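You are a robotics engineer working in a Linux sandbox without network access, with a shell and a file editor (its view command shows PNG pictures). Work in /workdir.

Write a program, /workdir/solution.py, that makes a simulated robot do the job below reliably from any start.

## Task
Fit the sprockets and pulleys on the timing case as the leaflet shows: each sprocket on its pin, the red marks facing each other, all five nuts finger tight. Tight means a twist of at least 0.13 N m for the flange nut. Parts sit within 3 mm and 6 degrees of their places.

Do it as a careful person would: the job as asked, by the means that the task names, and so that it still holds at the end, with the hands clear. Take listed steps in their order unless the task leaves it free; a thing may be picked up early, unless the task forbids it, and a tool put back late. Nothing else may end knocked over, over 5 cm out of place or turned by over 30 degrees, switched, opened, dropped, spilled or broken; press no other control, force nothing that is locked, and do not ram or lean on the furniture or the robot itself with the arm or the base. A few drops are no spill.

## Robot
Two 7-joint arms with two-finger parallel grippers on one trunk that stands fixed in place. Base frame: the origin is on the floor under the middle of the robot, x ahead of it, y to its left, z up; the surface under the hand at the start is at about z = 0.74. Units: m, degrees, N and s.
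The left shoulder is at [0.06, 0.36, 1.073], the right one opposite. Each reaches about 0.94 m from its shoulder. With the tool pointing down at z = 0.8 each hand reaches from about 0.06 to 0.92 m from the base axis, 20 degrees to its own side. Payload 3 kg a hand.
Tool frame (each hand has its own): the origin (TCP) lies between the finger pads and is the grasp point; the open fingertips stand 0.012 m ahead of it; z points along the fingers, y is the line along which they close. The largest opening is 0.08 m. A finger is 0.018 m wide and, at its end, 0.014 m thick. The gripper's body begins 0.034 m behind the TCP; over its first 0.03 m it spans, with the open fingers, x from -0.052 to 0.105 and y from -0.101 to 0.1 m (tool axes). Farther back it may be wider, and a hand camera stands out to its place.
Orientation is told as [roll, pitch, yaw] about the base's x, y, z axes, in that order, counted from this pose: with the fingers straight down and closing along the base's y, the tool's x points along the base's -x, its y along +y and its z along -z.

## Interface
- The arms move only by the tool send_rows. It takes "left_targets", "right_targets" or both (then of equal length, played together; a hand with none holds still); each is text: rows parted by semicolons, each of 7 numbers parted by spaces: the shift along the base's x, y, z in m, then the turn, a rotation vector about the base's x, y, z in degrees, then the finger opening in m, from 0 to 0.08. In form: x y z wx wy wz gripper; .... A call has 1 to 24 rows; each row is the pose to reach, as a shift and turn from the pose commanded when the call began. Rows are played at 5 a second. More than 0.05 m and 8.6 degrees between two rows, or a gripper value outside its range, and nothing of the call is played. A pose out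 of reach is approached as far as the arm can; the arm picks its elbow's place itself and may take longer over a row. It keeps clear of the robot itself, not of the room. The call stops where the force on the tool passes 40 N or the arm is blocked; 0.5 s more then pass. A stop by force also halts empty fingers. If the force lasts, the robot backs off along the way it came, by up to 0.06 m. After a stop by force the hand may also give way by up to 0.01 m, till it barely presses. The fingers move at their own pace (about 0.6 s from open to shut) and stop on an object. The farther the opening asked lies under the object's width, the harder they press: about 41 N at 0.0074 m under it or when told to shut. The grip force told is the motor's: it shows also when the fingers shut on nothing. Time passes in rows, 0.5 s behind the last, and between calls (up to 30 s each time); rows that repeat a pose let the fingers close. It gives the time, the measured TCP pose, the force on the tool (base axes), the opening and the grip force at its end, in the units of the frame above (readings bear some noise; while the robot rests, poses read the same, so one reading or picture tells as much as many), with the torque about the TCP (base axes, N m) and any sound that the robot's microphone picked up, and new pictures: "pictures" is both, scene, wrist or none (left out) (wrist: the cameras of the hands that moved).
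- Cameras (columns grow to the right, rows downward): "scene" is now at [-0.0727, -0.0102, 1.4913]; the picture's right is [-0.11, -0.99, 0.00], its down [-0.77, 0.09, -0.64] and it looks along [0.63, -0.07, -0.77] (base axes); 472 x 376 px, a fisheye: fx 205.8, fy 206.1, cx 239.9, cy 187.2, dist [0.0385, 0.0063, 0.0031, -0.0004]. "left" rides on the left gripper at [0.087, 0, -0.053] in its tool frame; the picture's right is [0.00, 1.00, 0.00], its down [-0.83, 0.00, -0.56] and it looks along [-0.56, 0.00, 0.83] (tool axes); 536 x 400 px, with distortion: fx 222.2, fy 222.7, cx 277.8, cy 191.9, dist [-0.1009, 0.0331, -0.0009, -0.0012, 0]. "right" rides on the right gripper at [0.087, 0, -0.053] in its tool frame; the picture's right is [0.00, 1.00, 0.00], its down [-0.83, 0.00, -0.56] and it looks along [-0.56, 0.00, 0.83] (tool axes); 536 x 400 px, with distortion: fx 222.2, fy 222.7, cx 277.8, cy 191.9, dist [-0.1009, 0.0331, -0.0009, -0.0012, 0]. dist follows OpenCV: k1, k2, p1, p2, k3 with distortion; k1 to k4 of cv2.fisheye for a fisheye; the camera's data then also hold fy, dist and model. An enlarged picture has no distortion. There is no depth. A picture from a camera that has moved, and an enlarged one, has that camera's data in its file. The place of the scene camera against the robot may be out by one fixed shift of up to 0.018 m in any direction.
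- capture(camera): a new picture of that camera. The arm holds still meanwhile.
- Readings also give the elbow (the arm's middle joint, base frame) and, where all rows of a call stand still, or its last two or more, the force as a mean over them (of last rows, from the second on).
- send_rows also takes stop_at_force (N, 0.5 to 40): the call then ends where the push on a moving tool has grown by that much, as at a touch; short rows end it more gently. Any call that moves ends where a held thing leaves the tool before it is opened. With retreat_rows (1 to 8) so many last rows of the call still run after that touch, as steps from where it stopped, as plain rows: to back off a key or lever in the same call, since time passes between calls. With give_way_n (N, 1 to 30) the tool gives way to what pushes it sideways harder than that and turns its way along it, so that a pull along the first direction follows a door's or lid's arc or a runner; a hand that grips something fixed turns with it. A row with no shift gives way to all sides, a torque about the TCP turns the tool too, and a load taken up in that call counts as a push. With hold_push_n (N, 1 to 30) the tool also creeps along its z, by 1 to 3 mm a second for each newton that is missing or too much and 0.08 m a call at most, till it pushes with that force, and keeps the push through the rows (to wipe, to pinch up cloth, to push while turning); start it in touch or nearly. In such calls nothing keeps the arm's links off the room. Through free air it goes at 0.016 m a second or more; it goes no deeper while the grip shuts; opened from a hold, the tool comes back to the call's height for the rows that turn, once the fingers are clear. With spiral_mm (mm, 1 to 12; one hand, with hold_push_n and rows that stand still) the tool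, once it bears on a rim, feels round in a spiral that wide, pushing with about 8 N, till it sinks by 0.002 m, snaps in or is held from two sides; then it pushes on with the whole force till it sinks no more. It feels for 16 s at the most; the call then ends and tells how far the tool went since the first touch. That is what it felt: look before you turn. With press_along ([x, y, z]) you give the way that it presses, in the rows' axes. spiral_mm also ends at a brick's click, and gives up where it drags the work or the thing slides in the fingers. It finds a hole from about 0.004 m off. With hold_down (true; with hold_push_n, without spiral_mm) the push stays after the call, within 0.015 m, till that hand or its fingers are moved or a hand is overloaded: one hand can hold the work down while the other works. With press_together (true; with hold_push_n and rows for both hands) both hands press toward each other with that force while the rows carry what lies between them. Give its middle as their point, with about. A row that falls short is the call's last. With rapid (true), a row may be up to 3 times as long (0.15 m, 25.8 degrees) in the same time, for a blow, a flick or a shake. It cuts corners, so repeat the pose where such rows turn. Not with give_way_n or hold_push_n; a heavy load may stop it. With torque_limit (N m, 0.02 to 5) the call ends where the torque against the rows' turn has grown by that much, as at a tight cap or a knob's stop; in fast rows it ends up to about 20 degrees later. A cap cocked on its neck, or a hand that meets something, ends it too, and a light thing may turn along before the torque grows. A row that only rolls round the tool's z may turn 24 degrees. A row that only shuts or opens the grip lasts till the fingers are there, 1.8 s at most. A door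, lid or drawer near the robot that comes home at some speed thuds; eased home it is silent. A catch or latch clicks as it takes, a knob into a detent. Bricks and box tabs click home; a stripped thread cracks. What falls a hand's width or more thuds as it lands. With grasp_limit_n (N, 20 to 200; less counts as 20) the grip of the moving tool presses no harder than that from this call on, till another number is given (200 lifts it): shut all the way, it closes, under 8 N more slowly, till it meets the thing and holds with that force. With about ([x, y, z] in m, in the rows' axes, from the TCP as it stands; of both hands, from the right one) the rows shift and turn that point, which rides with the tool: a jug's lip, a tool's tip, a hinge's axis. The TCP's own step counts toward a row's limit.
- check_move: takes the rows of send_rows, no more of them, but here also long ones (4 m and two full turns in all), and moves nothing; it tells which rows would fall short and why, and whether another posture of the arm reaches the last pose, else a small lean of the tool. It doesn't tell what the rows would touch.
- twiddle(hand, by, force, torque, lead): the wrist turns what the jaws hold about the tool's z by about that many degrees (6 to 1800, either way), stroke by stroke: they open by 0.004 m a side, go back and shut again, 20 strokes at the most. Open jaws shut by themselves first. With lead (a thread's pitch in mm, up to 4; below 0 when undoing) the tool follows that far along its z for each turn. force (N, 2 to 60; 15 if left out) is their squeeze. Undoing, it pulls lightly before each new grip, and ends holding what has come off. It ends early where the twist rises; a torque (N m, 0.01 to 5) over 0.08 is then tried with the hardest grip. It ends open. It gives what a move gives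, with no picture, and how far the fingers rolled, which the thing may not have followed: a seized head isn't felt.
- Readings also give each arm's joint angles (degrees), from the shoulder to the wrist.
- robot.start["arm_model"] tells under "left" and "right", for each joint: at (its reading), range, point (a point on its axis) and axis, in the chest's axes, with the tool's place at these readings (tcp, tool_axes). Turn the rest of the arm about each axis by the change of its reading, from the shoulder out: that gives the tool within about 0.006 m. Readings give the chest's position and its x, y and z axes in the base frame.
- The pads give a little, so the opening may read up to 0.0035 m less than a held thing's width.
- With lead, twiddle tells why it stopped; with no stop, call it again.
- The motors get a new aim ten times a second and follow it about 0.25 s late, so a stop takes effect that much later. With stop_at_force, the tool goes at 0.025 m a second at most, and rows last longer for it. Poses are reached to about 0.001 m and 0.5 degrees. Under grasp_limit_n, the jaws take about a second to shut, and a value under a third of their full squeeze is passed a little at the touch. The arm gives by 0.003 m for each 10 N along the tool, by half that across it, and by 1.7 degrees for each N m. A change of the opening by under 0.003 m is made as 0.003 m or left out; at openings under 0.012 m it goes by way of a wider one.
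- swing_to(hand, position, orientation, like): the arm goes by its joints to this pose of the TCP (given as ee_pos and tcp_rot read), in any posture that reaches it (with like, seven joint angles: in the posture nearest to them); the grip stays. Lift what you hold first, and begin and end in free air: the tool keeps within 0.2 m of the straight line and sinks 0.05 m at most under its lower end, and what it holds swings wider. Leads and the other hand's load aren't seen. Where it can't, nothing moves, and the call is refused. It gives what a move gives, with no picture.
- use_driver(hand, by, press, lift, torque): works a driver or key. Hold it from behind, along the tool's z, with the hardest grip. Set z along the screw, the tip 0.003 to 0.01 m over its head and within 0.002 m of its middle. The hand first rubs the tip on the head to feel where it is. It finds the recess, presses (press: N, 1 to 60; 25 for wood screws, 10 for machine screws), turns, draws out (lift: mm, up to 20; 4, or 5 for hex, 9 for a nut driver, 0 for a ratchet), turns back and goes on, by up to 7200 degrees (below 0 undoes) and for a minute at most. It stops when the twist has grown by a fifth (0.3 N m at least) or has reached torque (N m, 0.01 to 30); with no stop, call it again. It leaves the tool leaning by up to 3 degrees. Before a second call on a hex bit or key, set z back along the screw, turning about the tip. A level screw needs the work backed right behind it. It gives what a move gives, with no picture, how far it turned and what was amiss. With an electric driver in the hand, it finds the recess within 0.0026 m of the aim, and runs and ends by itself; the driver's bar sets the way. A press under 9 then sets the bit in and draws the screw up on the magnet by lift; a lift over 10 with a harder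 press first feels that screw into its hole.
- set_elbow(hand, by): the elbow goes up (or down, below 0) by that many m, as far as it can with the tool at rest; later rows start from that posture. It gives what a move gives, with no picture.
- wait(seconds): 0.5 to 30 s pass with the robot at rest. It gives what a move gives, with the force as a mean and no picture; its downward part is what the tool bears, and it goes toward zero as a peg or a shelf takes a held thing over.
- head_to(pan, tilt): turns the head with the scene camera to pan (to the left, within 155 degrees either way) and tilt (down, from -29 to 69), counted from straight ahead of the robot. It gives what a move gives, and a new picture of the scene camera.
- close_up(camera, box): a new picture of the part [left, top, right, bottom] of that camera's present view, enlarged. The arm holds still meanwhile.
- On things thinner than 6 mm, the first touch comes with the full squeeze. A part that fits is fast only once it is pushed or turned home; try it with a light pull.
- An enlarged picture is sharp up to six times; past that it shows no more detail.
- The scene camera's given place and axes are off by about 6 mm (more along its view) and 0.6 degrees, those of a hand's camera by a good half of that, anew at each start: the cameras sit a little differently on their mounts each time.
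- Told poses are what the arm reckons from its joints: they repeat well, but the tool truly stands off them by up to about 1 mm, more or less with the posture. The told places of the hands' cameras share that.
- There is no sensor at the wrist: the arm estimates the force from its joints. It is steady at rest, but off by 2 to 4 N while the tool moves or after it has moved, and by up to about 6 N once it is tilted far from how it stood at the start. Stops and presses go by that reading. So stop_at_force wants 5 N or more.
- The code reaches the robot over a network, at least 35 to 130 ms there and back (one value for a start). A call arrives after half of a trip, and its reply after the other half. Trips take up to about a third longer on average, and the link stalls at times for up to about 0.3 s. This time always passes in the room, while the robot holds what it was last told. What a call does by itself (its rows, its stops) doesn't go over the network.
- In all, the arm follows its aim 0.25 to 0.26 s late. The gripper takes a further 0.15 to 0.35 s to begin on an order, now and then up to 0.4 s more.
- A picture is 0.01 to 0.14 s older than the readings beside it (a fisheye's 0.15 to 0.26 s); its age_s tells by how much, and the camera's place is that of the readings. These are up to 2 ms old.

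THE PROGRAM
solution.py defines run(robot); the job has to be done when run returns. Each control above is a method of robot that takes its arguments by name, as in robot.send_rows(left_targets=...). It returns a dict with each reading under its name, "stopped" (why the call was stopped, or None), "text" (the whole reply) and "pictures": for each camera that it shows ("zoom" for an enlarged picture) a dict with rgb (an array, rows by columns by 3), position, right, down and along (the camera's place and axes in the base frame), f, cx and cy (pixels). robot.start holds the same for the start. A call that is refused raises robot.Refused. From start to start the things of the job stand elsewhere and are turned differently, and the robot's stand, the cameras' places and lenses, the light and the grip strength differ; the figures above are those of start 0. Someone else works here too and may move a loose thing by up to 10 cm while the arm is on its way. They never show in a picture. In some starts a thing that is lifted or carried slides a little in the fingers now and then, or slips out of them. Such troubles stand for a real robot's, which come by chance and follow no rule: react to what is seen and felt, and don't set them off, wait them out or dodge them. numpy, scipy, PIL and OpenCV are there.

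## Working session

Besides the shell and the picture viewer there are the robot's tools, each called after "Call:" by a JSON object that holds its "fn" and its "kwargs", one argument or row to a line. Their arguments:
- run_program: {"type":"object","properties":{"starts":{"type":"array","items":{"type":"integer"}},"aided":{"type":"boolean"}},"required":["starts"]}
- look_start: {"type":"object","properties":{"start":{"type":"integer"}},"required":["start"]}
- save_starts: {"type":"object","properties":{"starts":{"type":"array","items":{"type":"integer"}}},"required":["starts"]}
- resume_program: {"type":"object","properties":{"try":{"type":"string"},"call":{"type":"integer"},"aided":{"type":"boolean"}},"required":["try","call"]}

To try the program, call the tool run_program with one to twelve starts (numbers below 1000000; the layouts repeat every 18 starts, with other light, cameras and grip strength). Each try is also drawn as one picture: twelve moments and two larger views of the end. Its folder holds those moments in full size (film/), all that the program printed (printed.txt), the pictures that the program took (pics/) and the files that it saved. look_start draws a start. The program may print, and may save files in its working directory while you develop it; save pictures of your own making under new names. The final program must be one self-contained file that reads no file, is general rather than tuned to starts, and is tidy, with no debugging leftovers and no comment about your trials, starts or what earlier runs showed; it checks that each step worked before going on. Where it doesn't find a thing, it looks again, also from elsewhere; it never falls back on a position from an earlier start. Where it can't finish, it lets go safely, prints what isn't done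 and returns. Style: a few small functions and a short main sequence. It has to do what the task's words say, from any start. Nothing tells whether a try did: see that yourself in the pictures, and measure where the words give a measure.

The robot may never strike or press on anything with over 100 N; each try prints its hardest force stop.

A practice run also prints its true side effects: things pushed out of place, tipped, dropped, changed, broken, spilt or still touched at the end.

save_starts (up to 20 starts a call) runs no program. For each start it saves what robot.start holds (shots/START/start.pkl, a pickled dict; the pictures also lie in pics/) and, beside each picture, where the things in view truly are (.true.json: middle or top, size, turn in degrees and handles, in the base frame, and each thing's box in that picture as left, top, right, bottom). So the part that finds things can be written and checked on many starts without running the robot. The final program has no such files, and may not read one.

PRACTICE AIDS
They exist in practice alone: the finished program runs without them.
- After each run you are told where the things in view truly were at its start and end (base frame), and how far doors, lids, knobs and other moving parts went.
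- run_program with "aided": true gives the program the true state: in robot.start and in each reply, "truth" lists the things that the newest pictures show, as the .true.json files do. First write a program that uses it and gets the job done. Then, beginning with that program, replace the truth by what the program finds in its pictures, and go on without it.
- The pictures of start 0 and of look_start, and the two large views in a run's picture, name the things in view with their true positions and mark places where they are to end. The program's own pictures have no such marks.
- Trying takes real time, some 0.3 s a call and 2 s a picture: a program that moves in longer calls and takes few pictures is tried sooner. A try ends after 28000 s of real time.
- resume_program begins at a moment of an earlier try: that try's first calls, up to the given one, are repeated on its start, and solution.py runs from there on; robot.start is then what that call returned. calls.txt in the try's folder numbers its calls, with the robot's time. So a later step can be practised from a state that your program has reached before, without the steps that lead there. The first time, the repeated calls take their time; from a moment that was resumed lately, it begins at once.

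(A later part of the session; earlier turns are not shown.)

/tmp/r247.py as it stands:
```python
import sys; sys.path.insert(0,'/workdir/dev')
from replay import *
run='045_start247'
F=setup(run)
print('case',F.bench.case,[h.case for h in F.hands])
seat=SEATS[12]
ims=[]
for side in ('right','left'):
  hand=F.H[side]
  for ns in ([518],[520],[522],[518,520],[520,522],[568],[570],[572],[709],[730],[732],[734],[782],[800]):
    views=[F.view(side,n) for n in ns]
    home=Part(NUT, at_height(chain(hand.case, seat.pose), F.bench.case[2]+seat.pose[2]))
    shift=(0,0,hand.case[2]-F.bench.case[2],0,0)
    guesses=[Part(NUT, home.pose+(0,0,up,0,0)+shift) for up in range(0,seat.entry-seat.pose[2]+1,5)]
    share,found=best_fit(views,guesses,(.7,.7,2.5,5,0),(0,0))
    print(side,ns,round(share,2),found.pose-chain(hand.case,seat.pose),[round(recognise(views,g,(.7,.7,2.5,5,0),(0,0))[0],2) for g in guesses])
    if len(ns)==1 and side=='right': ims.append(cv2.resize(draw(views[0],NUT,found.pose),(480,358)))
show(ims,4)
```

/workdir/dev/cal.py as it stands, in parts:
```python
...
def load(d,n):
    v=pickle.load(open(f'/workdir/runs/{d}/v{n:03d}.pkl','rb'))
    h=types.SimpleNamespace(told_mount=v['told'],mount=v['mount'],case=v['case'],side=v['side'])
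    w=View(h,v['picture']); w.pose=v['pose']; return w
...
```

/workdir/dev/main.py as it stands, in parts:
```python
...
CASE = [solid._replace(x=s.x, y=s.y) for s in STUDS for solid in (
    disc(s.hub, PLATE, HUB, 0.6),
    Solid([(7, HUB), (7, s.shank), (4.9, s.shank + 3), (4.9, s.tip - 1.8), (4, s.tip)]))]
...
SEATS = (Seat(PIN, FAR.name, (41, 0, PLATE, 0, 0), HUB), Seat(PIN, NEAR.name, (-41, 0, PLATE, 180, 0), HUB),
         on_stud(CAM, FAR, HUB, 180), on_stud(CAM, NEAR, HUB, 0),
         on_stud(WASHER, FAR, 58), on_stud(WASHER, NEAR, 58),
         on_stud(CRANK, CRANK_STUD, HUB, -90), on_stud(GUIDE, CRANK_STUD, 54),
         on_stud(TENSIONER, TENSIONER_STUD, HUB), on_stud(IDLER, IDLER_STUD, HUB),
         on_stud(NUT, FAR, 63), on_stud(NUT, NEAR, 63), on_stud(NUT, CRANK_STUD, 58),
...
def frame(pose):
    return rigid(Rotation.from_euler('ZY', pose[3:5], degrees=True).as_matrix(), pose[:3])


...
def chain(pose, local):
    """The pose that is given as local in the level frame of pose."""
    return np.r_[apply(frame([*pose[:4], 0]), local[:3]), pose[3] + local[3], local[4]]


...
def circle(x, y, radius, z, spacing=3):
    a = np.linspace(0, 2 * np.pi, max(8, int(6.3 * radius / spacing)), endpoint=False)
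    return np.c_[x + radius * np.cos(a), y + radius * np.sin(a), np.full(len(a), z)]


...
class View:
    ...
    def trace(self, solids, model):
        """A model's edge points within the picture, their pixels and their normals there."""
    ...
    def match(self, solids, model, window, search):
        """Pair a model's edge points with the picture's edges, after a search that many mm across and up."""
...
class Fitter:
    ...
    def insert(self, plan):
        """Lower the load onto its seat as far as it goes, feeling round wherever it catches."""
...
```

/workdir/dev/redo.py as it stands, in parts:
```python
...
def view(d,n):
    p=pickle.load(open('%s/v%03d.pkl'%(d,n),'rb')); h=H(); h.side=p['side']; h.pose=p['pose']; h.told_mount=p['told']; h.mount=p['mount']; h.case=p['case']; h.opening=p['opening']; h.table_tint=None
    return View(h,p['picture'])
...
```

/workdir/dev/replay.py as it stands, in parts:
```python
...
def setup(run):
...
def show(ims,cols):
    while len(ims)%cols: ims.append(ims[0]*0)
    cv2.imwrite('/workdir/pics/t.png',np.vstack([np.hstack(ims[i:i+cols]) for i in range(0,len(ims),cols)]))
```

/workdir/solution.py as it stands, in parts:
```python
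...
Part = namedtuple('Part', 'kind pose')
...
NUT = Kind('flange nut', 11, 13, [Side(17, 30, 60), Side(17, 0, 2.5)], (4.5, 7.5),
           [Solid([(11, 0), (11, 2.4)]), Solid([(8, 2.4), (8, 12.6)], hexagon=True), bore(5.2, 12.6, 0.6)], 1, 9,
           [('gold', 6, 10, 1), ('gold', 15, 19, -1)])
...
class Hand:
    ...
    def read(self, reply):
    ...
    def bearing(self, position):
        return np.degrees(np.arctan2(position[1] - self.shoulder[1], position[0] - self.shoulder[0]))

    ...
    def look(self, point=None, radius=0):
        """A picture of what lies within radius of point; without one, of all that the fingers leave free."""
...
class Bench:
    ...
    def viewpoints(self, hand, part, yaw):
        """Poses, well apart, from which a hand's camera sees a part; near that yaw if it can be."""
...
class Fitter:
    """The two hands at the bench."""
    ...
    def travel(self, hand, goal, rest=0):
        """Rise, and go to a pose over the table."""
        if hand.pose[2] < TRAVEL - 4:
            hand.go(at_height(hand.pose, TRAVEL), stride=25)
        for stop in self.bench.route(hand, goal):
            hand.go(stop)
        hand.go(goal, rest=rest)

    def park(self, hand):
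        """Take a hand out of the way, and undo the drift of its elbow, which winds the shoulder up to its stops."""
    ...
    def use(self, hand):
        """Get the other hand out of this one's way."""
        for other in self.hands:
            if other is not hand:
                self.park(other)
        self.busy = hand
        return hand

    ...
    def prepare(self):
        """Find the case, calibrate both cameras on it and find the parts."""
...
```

View /workdir/pics/t.png

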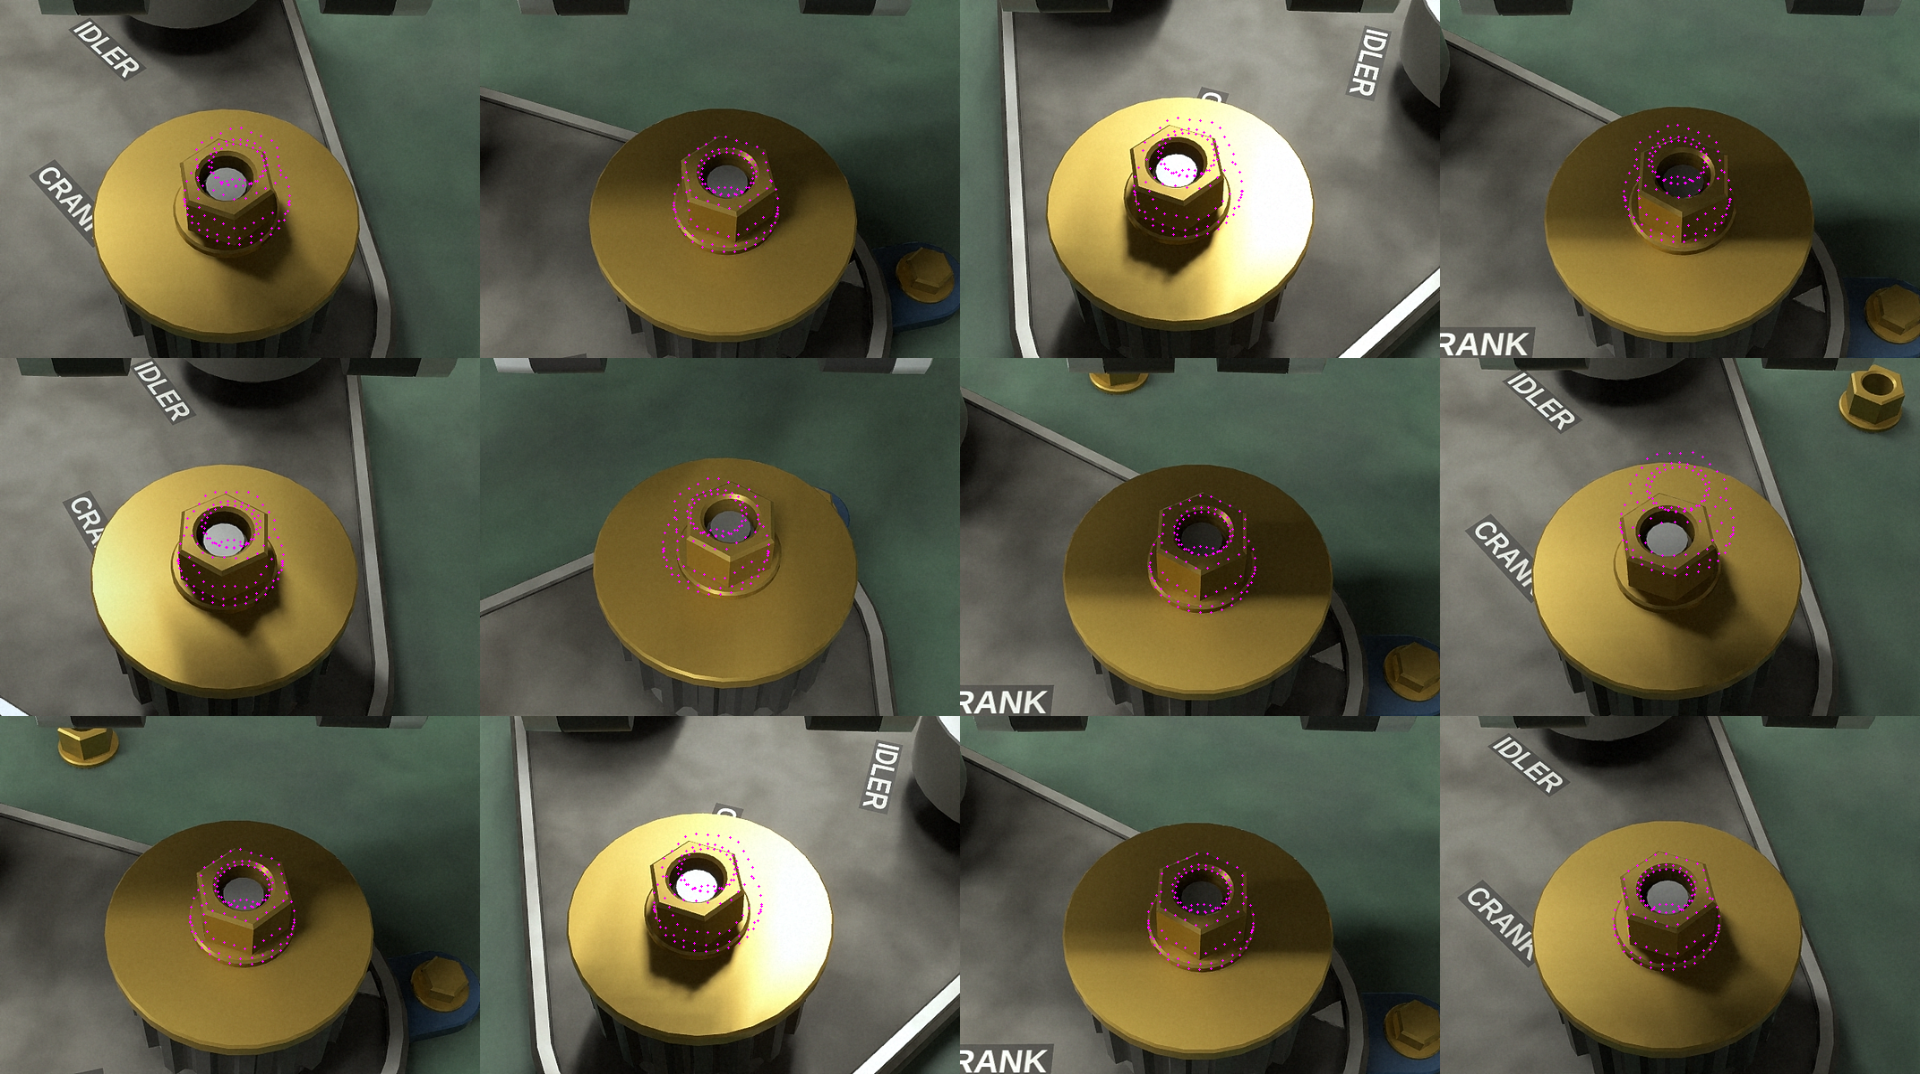

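Call:
{"fn": "save_starts", "kwargs": {
  "starts": [230,231,232,233,234,235,236,237,238,239,240,241,242,243,244,245,246,247]
}}

```text
shots/230: start.pkl, pics/000_scene.true.json, pics/000_right.true.json, pics/000_left.true.json
shots/231: start.pkl, pics/000_scene.true.json, pics/000_right.true.json, pics/000_left.true.json
shots/232: start.pkl, pics/000_scene.true.json, pics/000_right.true.json, pics/000_left.true.json
shots/233: start.pkl, pics/000_scene.true.json, pics/000_right.true.json, pics/000_left.true.json
shots/234: start.pkl, pics/000_scene.true.json, pics/000_right.true.json, pics/000_left.true.json
shots/235: start.pkl, pics/000_scene.true.json, pics/000_right.true.json, pics/000_left.true.json
shots/236: start.pkl, pics/000_scene.true.json, pics/000_right.true.json, pics/000_left.true.json
shots/237: start.pkl, pics/000_scene.true.json, pics/000_right.true.json, pics/000_left.true.json
shots/238: start.pkl, pics/000_scene.true.json, pics/000_right.true.json, pics/000_left.true.json
shots/239: start.pkl, pics/000_scene.true.json, pics/000_right.true.json, pics/000_left.true.json
shots/240: start.pkl, pics/000_scene.true.json, pics/000_right.true.json, pics/000_left.true.json
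shots/241: start.pkl, pics/000_scene.true.json, pics/000_right.true.json, pics/000_left.true.json
shots/242: start.pkl, pics/000_scene.true.json, pics/000_right.true.json, pics/000_left.true.json
shots/243: start.pkl, pics/000_scene.true.json, pics/000_right.true.json, pics/000_left.true.json
shots/244: start.pkl, pics/000_scene.true.json, pics/000_right.true.json, pics/000_left.true.json
shots/245: start.pkl, pics/000_scene.true.json, pics/000_right.true.json, pics/000_left.true.json
shots/246: start.pkl, pics/000_scene.true.json, pics/000_right.true.json, pics/000_left.true.json
shots/247: start.pkl, pics/000_scene.true.json, pics/000_right.true.json, pics/000_left.true.json
```

```bash
cd /workdir/dev; rm -f ../runs/045_start247/cal.pkl; python /tmp/r247.py; python - <<'EOF'
import json
d=json.load(open('/workdir/shots/247/pics/000_scene.true.json'))
for t in (d if isinstance(d,list) else d.get('things',d)): print(t)
EOF
```

```text
case [660.24 163.92 740.98   0.4    0.  ] [array([659.22, 162.94, 741.35,   0.12,   0.  ]), array([661.26, 164.9 , 740.61,   0.69,   0.  ])]
right [518] 0.27 [ 0.43 -0.24  9.13 55.97  0.  ] [np.float64(0.2), np.float64(0.16), np.float64(0.27)]
right [520] 0.61 [-1.31 -1.37 -2.57 26.92  0.  ] [np.float64(0.32), np.float64(0.16), np.float64(0.22)]
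right [522] 0.34 [-0.8  -0.67  2.42 42.75  0.  ] [np.float64(0.31), np.float64(0.23), np.float64(0.24)]
right [518, 520] 0.25 [-1.07 -0.21  0.82 42.27  0.  ] [np.float64(0.25), np.float64(0.17), np.float64(0.21)]
right [520, 522] 0.27 [-0.68 -0.38  0.95 20.53  0.  ] [np.float64(0.27), np.float64(0.12), np.float64(0.21)]
right [568] 0.24 [-0.01  0.02 -0.45 36.78  0.  ] [np.float64(0.24), np.float64(0.18), np.float64(0.19)]
right [570] 0.65 [-1.96  0.55 -2.71 25.65  0.  ] [np.float64(0.32), np.float64(0.17), np.float64(0.26)]
right [572] 0.24 [ 0.2   0.09  0.59 36.48  0.  ] [np.float64(0.24), np.float64(0.23), np.float64(0.19)]
right [709] 0.58 [-0.34 -0.95 -2.86 88.89  0.  ] [np.float64(0.56), np.float64(0.18), np.float64(0.17)]
right [730] 0.27 [ 0.66 -0.37  0.28 20.1   0.  ] [np.float64(0.27), np.float64(0.17), np.float64(0.25)]
right [732] 0.6 [-0.28 -1.13 -2.91 87.49  0.  ] [np.float64(0.49), np.float64(0.19), np.float64(0.21)]
right [734] 0.38 [ -0.59  -0.6    2.5  100.56   0.  ] [np.float64(0.32), np.float64(0.33), np.float64(0.22)]
right [782] 0.6 [-0.45 -0.83 -2.95 87.32  0.  ] [np.float64(0.31), np.float64(0.18), np.float64(0.15)]
right [800] 0.68 [-1.76  0.59 -2.38 23.58  0.  ] [np.float64(0.57), np.float64(0.17), np.float64(0.24)]
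left [518] 0.68 [ 0.14  0.45 -5.29 33.39  0.  ] [np.float64(0.36), np.float64(0.15), np.float64(0.2)]
left [520] 0.23 [ 0.16 -0.26  7.04 33.38  0.  ] [np.float64(0.16), np.float64(0.23), np.float64(0.12)]
left [522] 0.31 [-0.02 -0.24 -1.91 33.35  0.  ] [np.float64(0.31), np.float64(0.23), np.float64(0.2)]
left [518, 520] 0.24 [-0.04 -0.2  -1.56 24.39  0.  ] [np.float64(0.24), np.float64(0.17), np.float64(0.15)]
left [520, 522] 0.23 [ 0.4  -0.42 -1.54 29.61  0.  ] [np.float64(0.23), np.float64(0.23), np.float64(0.14)]
left [568] 0.2 [-0.01 -0.41 -1.49  3.38  0.  ] [np.float64(0.2), np.float64(0.17), np.float64(0.19)]
left [570] 0.68 [ 0.18 -0.38 -4.2  27.99  0.  ] [np.float64(0.38), np.float64(0.12), np.float64(0.19)]
left [572] 0.23 [-0.44 -0.38  5.14 53.76  0.  ] [np.float64(0.15), np.float64(0.23), np.float64(0.16)]
left [709] 0.2 [ 0.12 -0.24 -0.02  2.86  0.  ] [np.float64(0.2), np.float64(0.2), np.float64(0.18)]
left [730] 0.66 [-0.11  0.2  -4.24 26.67  0.  ] [np.float64(0.35), np.float64(0.14), np.float64(0.16)]
left [732] 0.24 [-0.02  0.07  8.28 37.31  0.  ] [np.float64(0.23), np.float64(0.2), np.float64(0.24)]
left [734] 0.25 [ 0.15 -0.12 -1.87 33.96  0.  ] [np.float64(0.25), np.float64(0.22), np.float64(0.19)]
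left [782] 0.25 [-0.09 -0.22 -0.31  2.41  0.  ] [np.float64(0.25), np.float64(0.16), np.float64(0.23)]
left [800] 0.71 [-0.55  0.   -3.3  25.04  0.  ] [np.float64(0.39), np.float64(0.16), np.float64(0.18)]
{'name': 'drive pin', 'centre': [0.528, 0.113, 0.752], 'size': [0.008, 0.008, 0.024], 'yaw': 74.0, 'tilt': 0, 'foot_top_z': [0.74, 0.764]}
{'name': 'cam sprocket', 'centre': [0.428, 0.239, 0.755], 'size': [0.104, 0.104, 0.03], 'yaw': -163.0, 'tilt': 0, 'foot_top_z': [0.74, 0.77], 'box': [188, 192, 212, 214]}
{'name': 'sprocket washer', 'centre': [0.681, 0.402, 0.756], 'size': [0.036, 0.036, 0.005], 'yaw': -87.0, 'tilt': 0, 'foot_top_z': [0.754, 0.759]}
{'name': 'drive pin', 'centre': [0.555, 0.268, 0.752], 'size': [0.008, 0.008, 0.024], 'yaw': 180.0, 'tilt': 0, 'foot_top_z': [0.74, 0.764]}
{'name': 'cam sprocket', 'centre': [0.806, 0.421, 0.755], 'size': [0.104, 0.104, 0.03], 'yaw': 119.0, 'tilt': 0, 'foot_top_z': [0.74, 0.77], 'box': [178, 140, 197, 154]}
{'name': 'sprocket washer', 'centre': [0.684, 0.346, 0.756], 'size': [0.036, 0.036, 0.005], 'yaw': -87.0, 'tilt': 0, 'foot_top_z': [0.754, 0.759]}
{'name': 'crank sprocket', 'centre': [0.618, -0.118, 0.753], 'size': [0.052, 0.052, 0.026], 'yaw': 67.0, 'tilt': 0, 'foot_top_z': [0.74, 0.766], 'box': [276, 174, 287, 185]}
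{'name': 'belt guide', 'centre': [0.779, -0.284, 0.756], 'size': [0.056, 0.056, 0.004], 'yaw': -91.0, 'tilt': 0, 'foot_top_z': [0.754, 0.758], 'box': [306, 156, 316, 165]}
{'name': 'idler pulley', 'centre': [0.697, -0.406, 0.753], 'size': [0.056, 0.056, 0.026], 'yaw': 107.0, 'tilt': 0, 'foot_top_z': [0.74, 0.766], 'box': [329, 169, 340, 179]}
{'name': 'tensioner pulley', 'centre': [0.436, -0.243, 0.753], 'size': [0.056, 0.056, 0.026], 'yaw': 83.0, 'tilt': 0, 'foot_top_z': [0.74, 0.766], 'box': [303, 206, 316, 220]}
{'name': 'flange nut', 'centre': [0.868, -0.176, 0.746], 'size': [0.022, 0.022, 0.013], 'yaw': 90.0, 'tilt': 0, 'foot_top_z': [0.74, 0.753]}
{'name': 'flange nut', 'centre': [0.488, -0.025, 0.746], 'size': [0.022, 0.022, 0.013], 'yaw': -81.0, 'tilt': 0, 'foot_top_z': [0.74, 0.753]}
{'name': 'flange nut', 'centre': [0.665, -0.179, 0.746], 'size': [0.022, 0.022, 0.013], 'yaw': 105.0, 'tilt': 0, 'foot_top_z': [0.74, 0.753]}
{'name': 'flange nut', 'centre': [0.649, -0.275, 0.746], 'size': [0.022, 0.022, 0.013], 'yaw': 49.0, 'tilt': 0, 'foot_top_z': [0.74, 0.753]}
{'name': 'flange nut', 'centre': [0.789, -0.17, 0.746], 'size': [0.022, 0.022, 0.013], 'yaw': -32.0, 'tilt': 0, 'foot_top_z': [0.74, 0.753]}
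{'name': 'washer rest', 'centre': [0.682, 0.374, 0.747], 'size': [0.104, 0.048, 0.014], 'yaw': -87.0, 'tilt': 0, 'foot_top_z': [0.74, 0.754], 'box': [178, 158, 199, 167]}
```

```bash
cd /workdir/dev; cat > /tmp/cal.py <<'EOF'
import sys; sys.path.insert(0,'/workdir/dev')
from replay import *
import os
run=sys.argv[1]
c='/workdir/runs/%s/cal.pkl'%run
if os.path.exists(c): os.remove(c)
F=setup(run)
L,R=F.hands
out=[run,'L',L.case[:4],'R-L',(R.case-L.case)[:4]]
for h in F.hands:
    d=np.linalg.inv(h.told_mount)@h.mount
    out+=[h.side,d[:3,3],Rotation.from_matrix(d[:3,:3]).as_rotvec(degrees=True)]
out+=['crank',(chain(R.case,SEATS[12].pose)-chain(L.case,SEATS[12].pose))[:3]]
print(*out)
EOF
nproc; free -m; ls -d ../runs/04[45]_start* | xargs -n1 basename | xargs -P 3 -n1 python /tmp/cal.py | sort
```

```text
2
               total        used        free      shared  buff/cache   available
Mem:            3984         379        3420          13         437        3605
Swap:              0           0           0
044_start230 L [659.99 162.05 741.05  -0.15] R-L [-0.96  1.1  -2.63 -0.02] left [ 0.07 -5.11 -3.24] [ 0.1   0.11 -0.08] right [ 1.33 -1.86  2.83] [ 0.14 -0.17  0.1 ] crank [-1.05  1.1  -2.63]
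044_start231 L [660.82  62.09 741.39  -0.22] R-L [-2.12  0.72 -1.4   0.32] left [ 2.97 -4.36  3.32] [0.   0.45 0.18] right [-3.56 -1.87 -1.81] [0.03 0.29 0.04] crank [-0.86  0.72 -1.4 ]
044_start232 L [661.52 161.23 742.05  -0.22] R-L [-2.48  1.06 -2.36  0.17] left [1.51 6.2  7.18] [ 0.13 -0.36  0.06] right [ 2.07 -2.26 -6.83] [ 0.24 -0.14  0.04] crank [-1.8   1.06 -2.36]
044_start233 L [610.52 112.8  740.98   0.31] R-L [-1.37  0.51 -0.91 -0.36] left [ 1.35  2.75 -8.37] [-0.29  0.04 -0.13] right [-0.38  1.55 -7.25] [0.23 0.15 0.17] crank [-2.77  0.5  -0.91]
044_start234 L [709.47  13.47 740.83  -0.07] R-L [ 1.67 -0.11 -0.64 -0.33] left [-0.6   0.66 -3.47] [ 0.11 -0.2  -0.03] right [-0.93 -0.93 -2.32] [0.39 0.17 0.12] crank [ 0.36 -0.1  -0.64]
044_start235 L [609.81  62.26 740.8   -0.06] R-L [ 0.23  2.04 -0.22  0.24] left [ 2.37 -0.26 -3.33] [-0.3   0.14 -0.26] right [2.58 0.83 0.57] [-0.07  0.25 -0.24] crank [ 1.17  2.04 -0.22]
044_start236 L [609.57 112.12 741.59   0.17] R-L [-0.69  2.28 -1.71  0.06] left [-0.5  -3.62  4.  ] [-0.2  -0.14 -0.13] right [2.15 0.85 1.97] [ 0.21 -0.34 -0.04] crank [-0.46  2.29 -1.71]
044_start237 L [610.48 213.87 740.26   0.14] R-L [-0.55 -1.4  -0.6  -0.1 ] left [ 3.45 -0.35  1.67] [0.18 0.2  0.36] right [-4.31 -0.35 -5.13] [-0.14  0.1   0.06] crank [-0.92 -1.4  -0.6 ]
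044_start238 L [658.78  62.15 741.25   0.04] R-L [ 1.28  2.05 -1.72 -0.13] left [ 4.5  -0.55  2.3 ] [-0.07 -0.16 -0.07] right [0.75 2.28 4.56] [ 0.39 -0.48 -0.44] crank [ 0.79  2.05 -1.72]
044_start239 L [609.01  63.71 740.65   0.1 ] R-L [ 1.72 -0.41 -1.58 -0.26] left [ 1.56 -2.7  -7.91] [-0.52  0.12 -0.65] right [-0.29 -4.66  6.35] [-0.35 -0.2  -0.09] crank [ 0.7  -0.41 -1.58]
044_start240 L [659.52  62.9  741.08  -0.08] R-L [ 0.79  1.21 -1.48  0.  ] left [-2.32 -3.67  5.  ] [ 0.13 -0.17  0.17] right [-2.48 -0.51 -0.5 ] [ 0.1  -0.04  0.15] crank [ 0.8   1.21 -1.48]
044_start241 L [609.44 113.95 741.05   0.09] R-L [ 1.17 -1.61 -1.94 -0.04] left [-5.57  0.83  3.72] [ 0.1   0.02 -0.17] right [-1.46  2.41  3.88] [-0.16  0.21  0.06] crank [ 1.01 -1.61 -1.94]
045_start242 L [609.46  62.64 740.91   0.1 ] R-L [ 0.98  0.94 -1.35 -0.24] left [1.61 1.72 6.84] [-0.06  0.33 -0.17] right [-2.52 -0.17  1.18] [ 0.15 -0.09  0.17] crank [ 0.04  0.94 -1.35]
045_start243 L [610.16 162.07 741.04  -0.1 ] R-L [-0.94  0.84 -1.4  -0.02] left [1.7  0.53 2.94] [-0.14 -0.25 -0.4 ] right [-0.9   2.13  0.54] [-0.14 -0.11  0.03] crank [-1.02  0.85 -1.4 ]
045_start244 L [658.02 165.84 740.94   0.4 ] R-L [ 2.88 -0.71 -0.3  -0.28] left [-0.78 -1.15  4.05] [ 0.17  0.35 -0.4 ] right [ 2.18 -0.27  0.06] [-0.16  0.25 -0.02] crank [ 1.79 -0.71 -0.3 ]
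045_start245 L [610.34 162.57 741.16   0.17] R-L [-1.24  0.81 -1.54 -0.28] left [ 3.    2.4  -2.34] [ 0.14 -0.02 -0.02] right [ 1.83 -1.57  2.58] [-0.06  0.29  0.04] crank [-2.36  0.81 -1.54]
045_start246 L [661.17 -37.15 741.35  -0.21] R-L [-2.09 -1.08 -2.33  0.11] left [-0.47 -1.3  -2.1 ] [ 0.33 -0.02 -0.13] right [-0.17  1.7  -3.72] [-0.3  -0.11 -0.14] crank [-1.65 -1.08 -2.33]
045_start247 L [659.22 162.94 741.35   0.12] R-L [ 2.04  1.96 -0.74  0.57] left [1.53 1.26 1.47] [0.18 0.08 0.27] right [0.87 3.73 0.39] [-0.2   0.14 -0.53] crank [ 4.3   1.98 -0.74]
```

```bash
cd /workdir/dev; cat > /tmp/cal2.py <<'EOF'
import sys; sys.path.insert(0,'/workdir/dev')
from replay import *
run=sys.argv[1]
F=setup(run)
N=F.N
ims=[]
for h,ns in ((F.H['right'],N[8:14]),(F.H['left'],N[14:20])):
    print(h.side,ns,h.case)
    for n in ns:
        w=F.view(h.side,n)
        model=np.linalg.inv(w.camera)@frame(h.case)
        pts,found,normals,weight=w.match(CASE,model,1.5,np.array((0,0)))
        # per-stud share and offset
        s=[]
        for st in STUDS:
            m=np.hypot(pts[:,0]-st.x,pts[:,1]-st.y)<30
            s.append('%s %d %.2f'%(st.name,m.sum(),(weight[m]>0).mean() if m.any() else 0))
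        print(n,round((weight>0).mean(),2),s)
        im=w.image.astype('u1').copy()
        for u in w.trace(CASE,model)[1]: cv2.circle(im,(int(u[0]+.5),int(u[1]+.5)),0,(255,0,255),-1)
        if h.side==sys.argv[2]: ims.append(cv2.resize(im[::-1,::-1,::-1].copy(),None,fx=1.2,fy=1.2))
show(ims,3)
EOF
python /tmp/cal2.py 045_start247 right
```

```text
right [29, 31, 34, 36, 39, 41] [661.26 164.9  740.61   0.69   0.  ]
29 0.84 ['far cam 0 0.00', 'near cam 413 0.89', 'crank 312 0.78', 'tensioner 277 0.85', 'idler 259 0.80']
31 0.78 ['far cam 395 0.81', 'near cam 355 0.74', 'crank 0 0.00', 'tensioner 255 0.79', 'idler 0 0.00']
34 0.74 ['far cam 395 0.82', 'near cam 374 0.57', 'crank 324 0.78', 'tensioner 258 0.76', 'idler 255 0.78']
36 0.64 ['far cam 323 0.73', 'near cam 391 0.60', 'crank 0 0.00', 'tensioner 254 0.46', 'idler 227 0.77']
39 0.82 ['far cam 396 0.77', 'near cam 403 0.88', 'crank 0 0.00', 'tensioner 275 0.84', 'idler 258 0.82']
41 0.81 ['far cam 194 0.88', 'near cam 378 0.86', 'crank 0 0.00', 'tensioner 261 0.68', 'idler 0 0.00']
left [47, 50, 52, 55, 57, 60] [659.22 162.94 741.35   0.12   0.  ]
47 0.86 ['far cam 161 0.93', 'near cam 406 0.84', 'crank 0 0.00', 'tensioner 262 0.86', 'idler 0 0.00']
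50 0.83 ['far cam 62 0.82', 'near cam 340 0.82', 'crank 0 0.00', 'tensioner 262 0.83', 'idler 95 0.87']
52 0.77 ['far cam 393 0.84', 'near cam 379 0.75', 'crank 80 0.89', 'tensioner 258 0.67', 'idler 255 0.74']
55 0.77 ['far cam 380 0.83', 'near cam 344 0.70', 'crank 254 0.69', 'tensioner 254 0.80', 'idler 176 0.84']
57 0.81 ['far cam 405 0.78', 'near cam 412 0.85', 'crank 84 0.92', 'tensioner 256 0.75', 'idler 258 0.81']
60 0.78 ['far cam 231 0.68', 'near cam 415 0.80', 'crank 19 0.89', 'tensioner 212 0.77', 'idler 120 0.86']
```

View /workdir/pics/t.png

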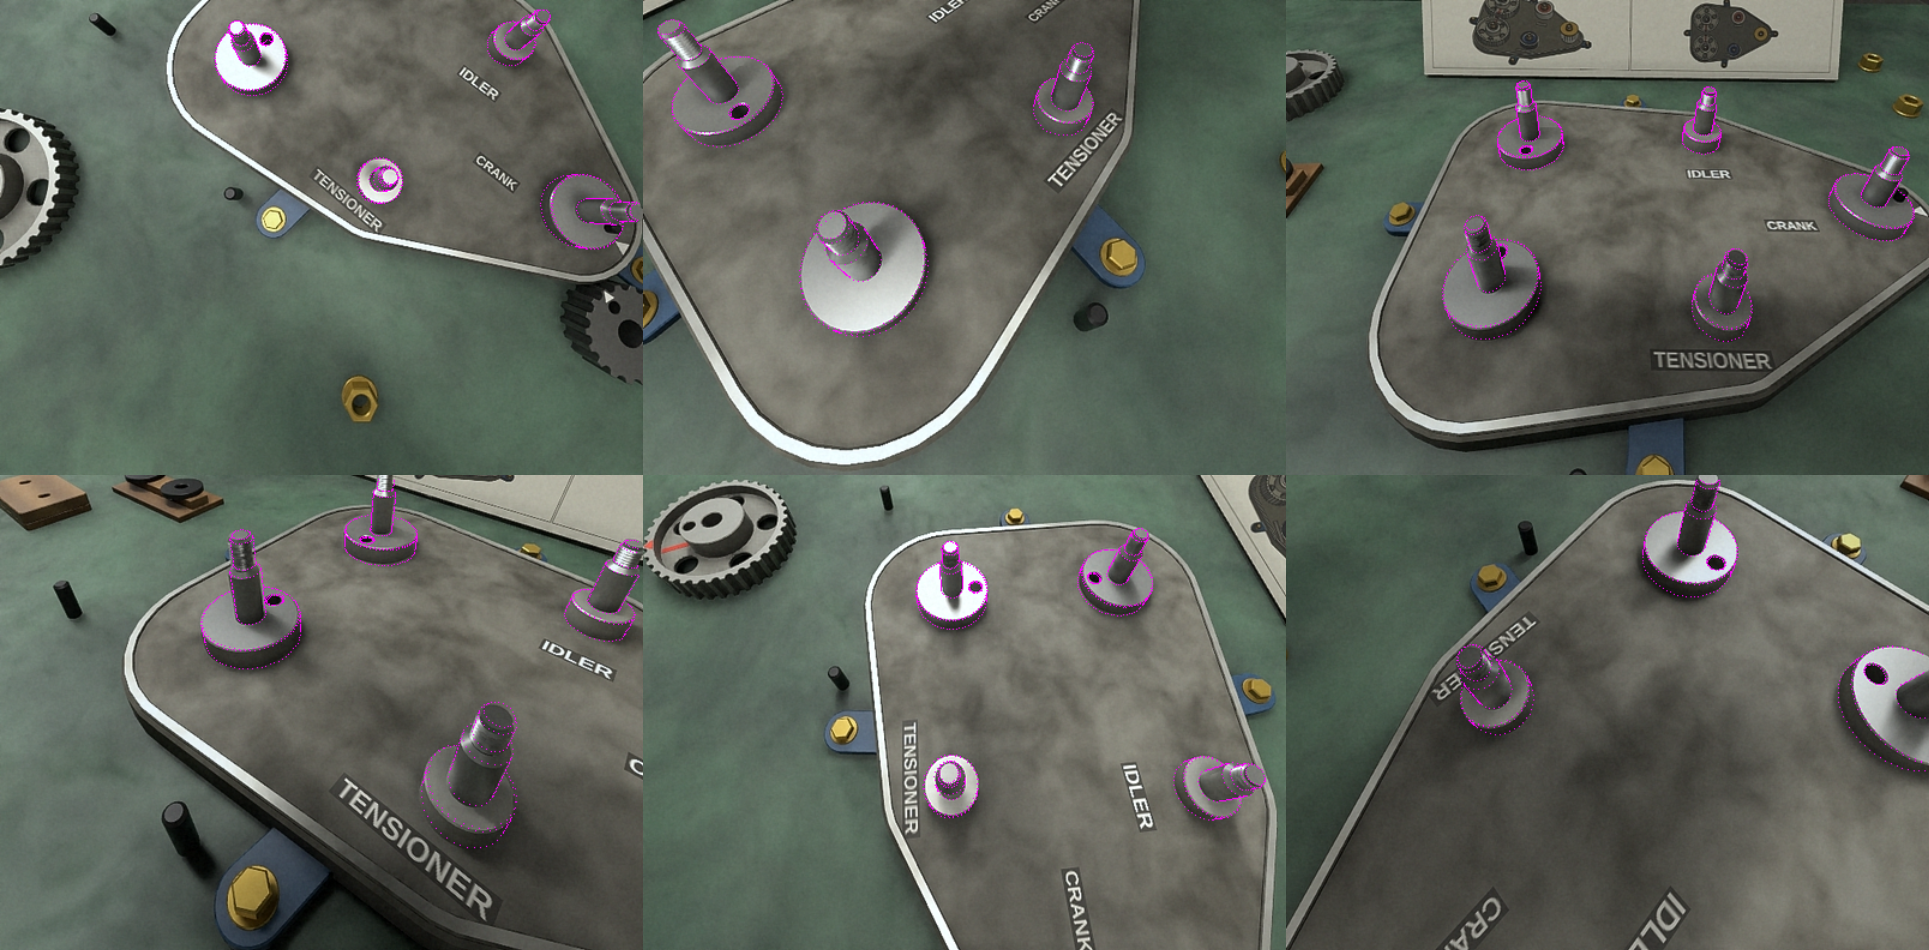

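```bash
cd /workdir; cat dev/build.sh; cat dev/ed.py; python - <<'EOF'
src=open('/workdir/dev/main_v9.py').read()
src+='''

def run(robot):
    import pickle, zlib
    F = Fitter(robot)
    log = []
    real = robot.close_up
    class R:
        Refused = robot.Refused
        def __getattr__(self, n): return getattr(robot, n)
        def close_up(self, camera, box):
            r = real(camera=camera, box=box)
            p = dict(r['pictures']['zoom']); p['rgb'] = cv2.imencode('.png', np.asarray(p['rgb'], np.uint8))[1].tobytes()
            log.append((tag[0], camera, p))
            return r
    tag = ['prep']
    for h in F.hands: h.robot = R()
    F.prepare()
    for hand in F.hands:
        F.use(hand)
        for k, seat in enumerate(SEATS[10:]):
            home = Part(NUT, chain(F.bench.case, seat.pose))
            tag[0] = k
            for pose in F.bench.viewpoints(hand, home, hand.bearing(home.pose)):
                try:
                    F.travel(hand, pose, rest=3)
                    hand.look()
                except Trouble as t:
                    print(hand.side, k, t)
    F.park(F.hands[1])
    pickle.dump(dict(log=log, start={k: v for k, v in robot.start.items()}, cal={h.side: (h.mount, h.case) for h in F.hands}), open('cal_data.pkl', 'wb'))
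    print([h.case for h in F.hands])
'''
open('/workdir/solution.py','w').write(src)
EOF
```

```text
#!/bin/bash
cd /workdir/dev; cat main.py hooks.py "$@" > ../solution.py; python3 -m pyflakes main.py 2>/dev/null; python3 -m py_compile ../solution.py
def edit(*pairs, f='/workdir/dev/main.py'):
    s=open(f).read()
    for a,b in zip(pairs[::2],pairs[1::2]):
        assert s.count(a)==1, (s.count(a), a)
        s=s.replace(a,b)
    open(f,'w').write(s)
def between(a,b,new,f='/workdir/dev/main.py'):
    s=open(f).read(); assert s.count(a)==1,(s.count(a),a); i=s.index(a); j=s.index(b,i) if b else len(s); open(f,'w').write(s[:i]+new+s[j:])
```

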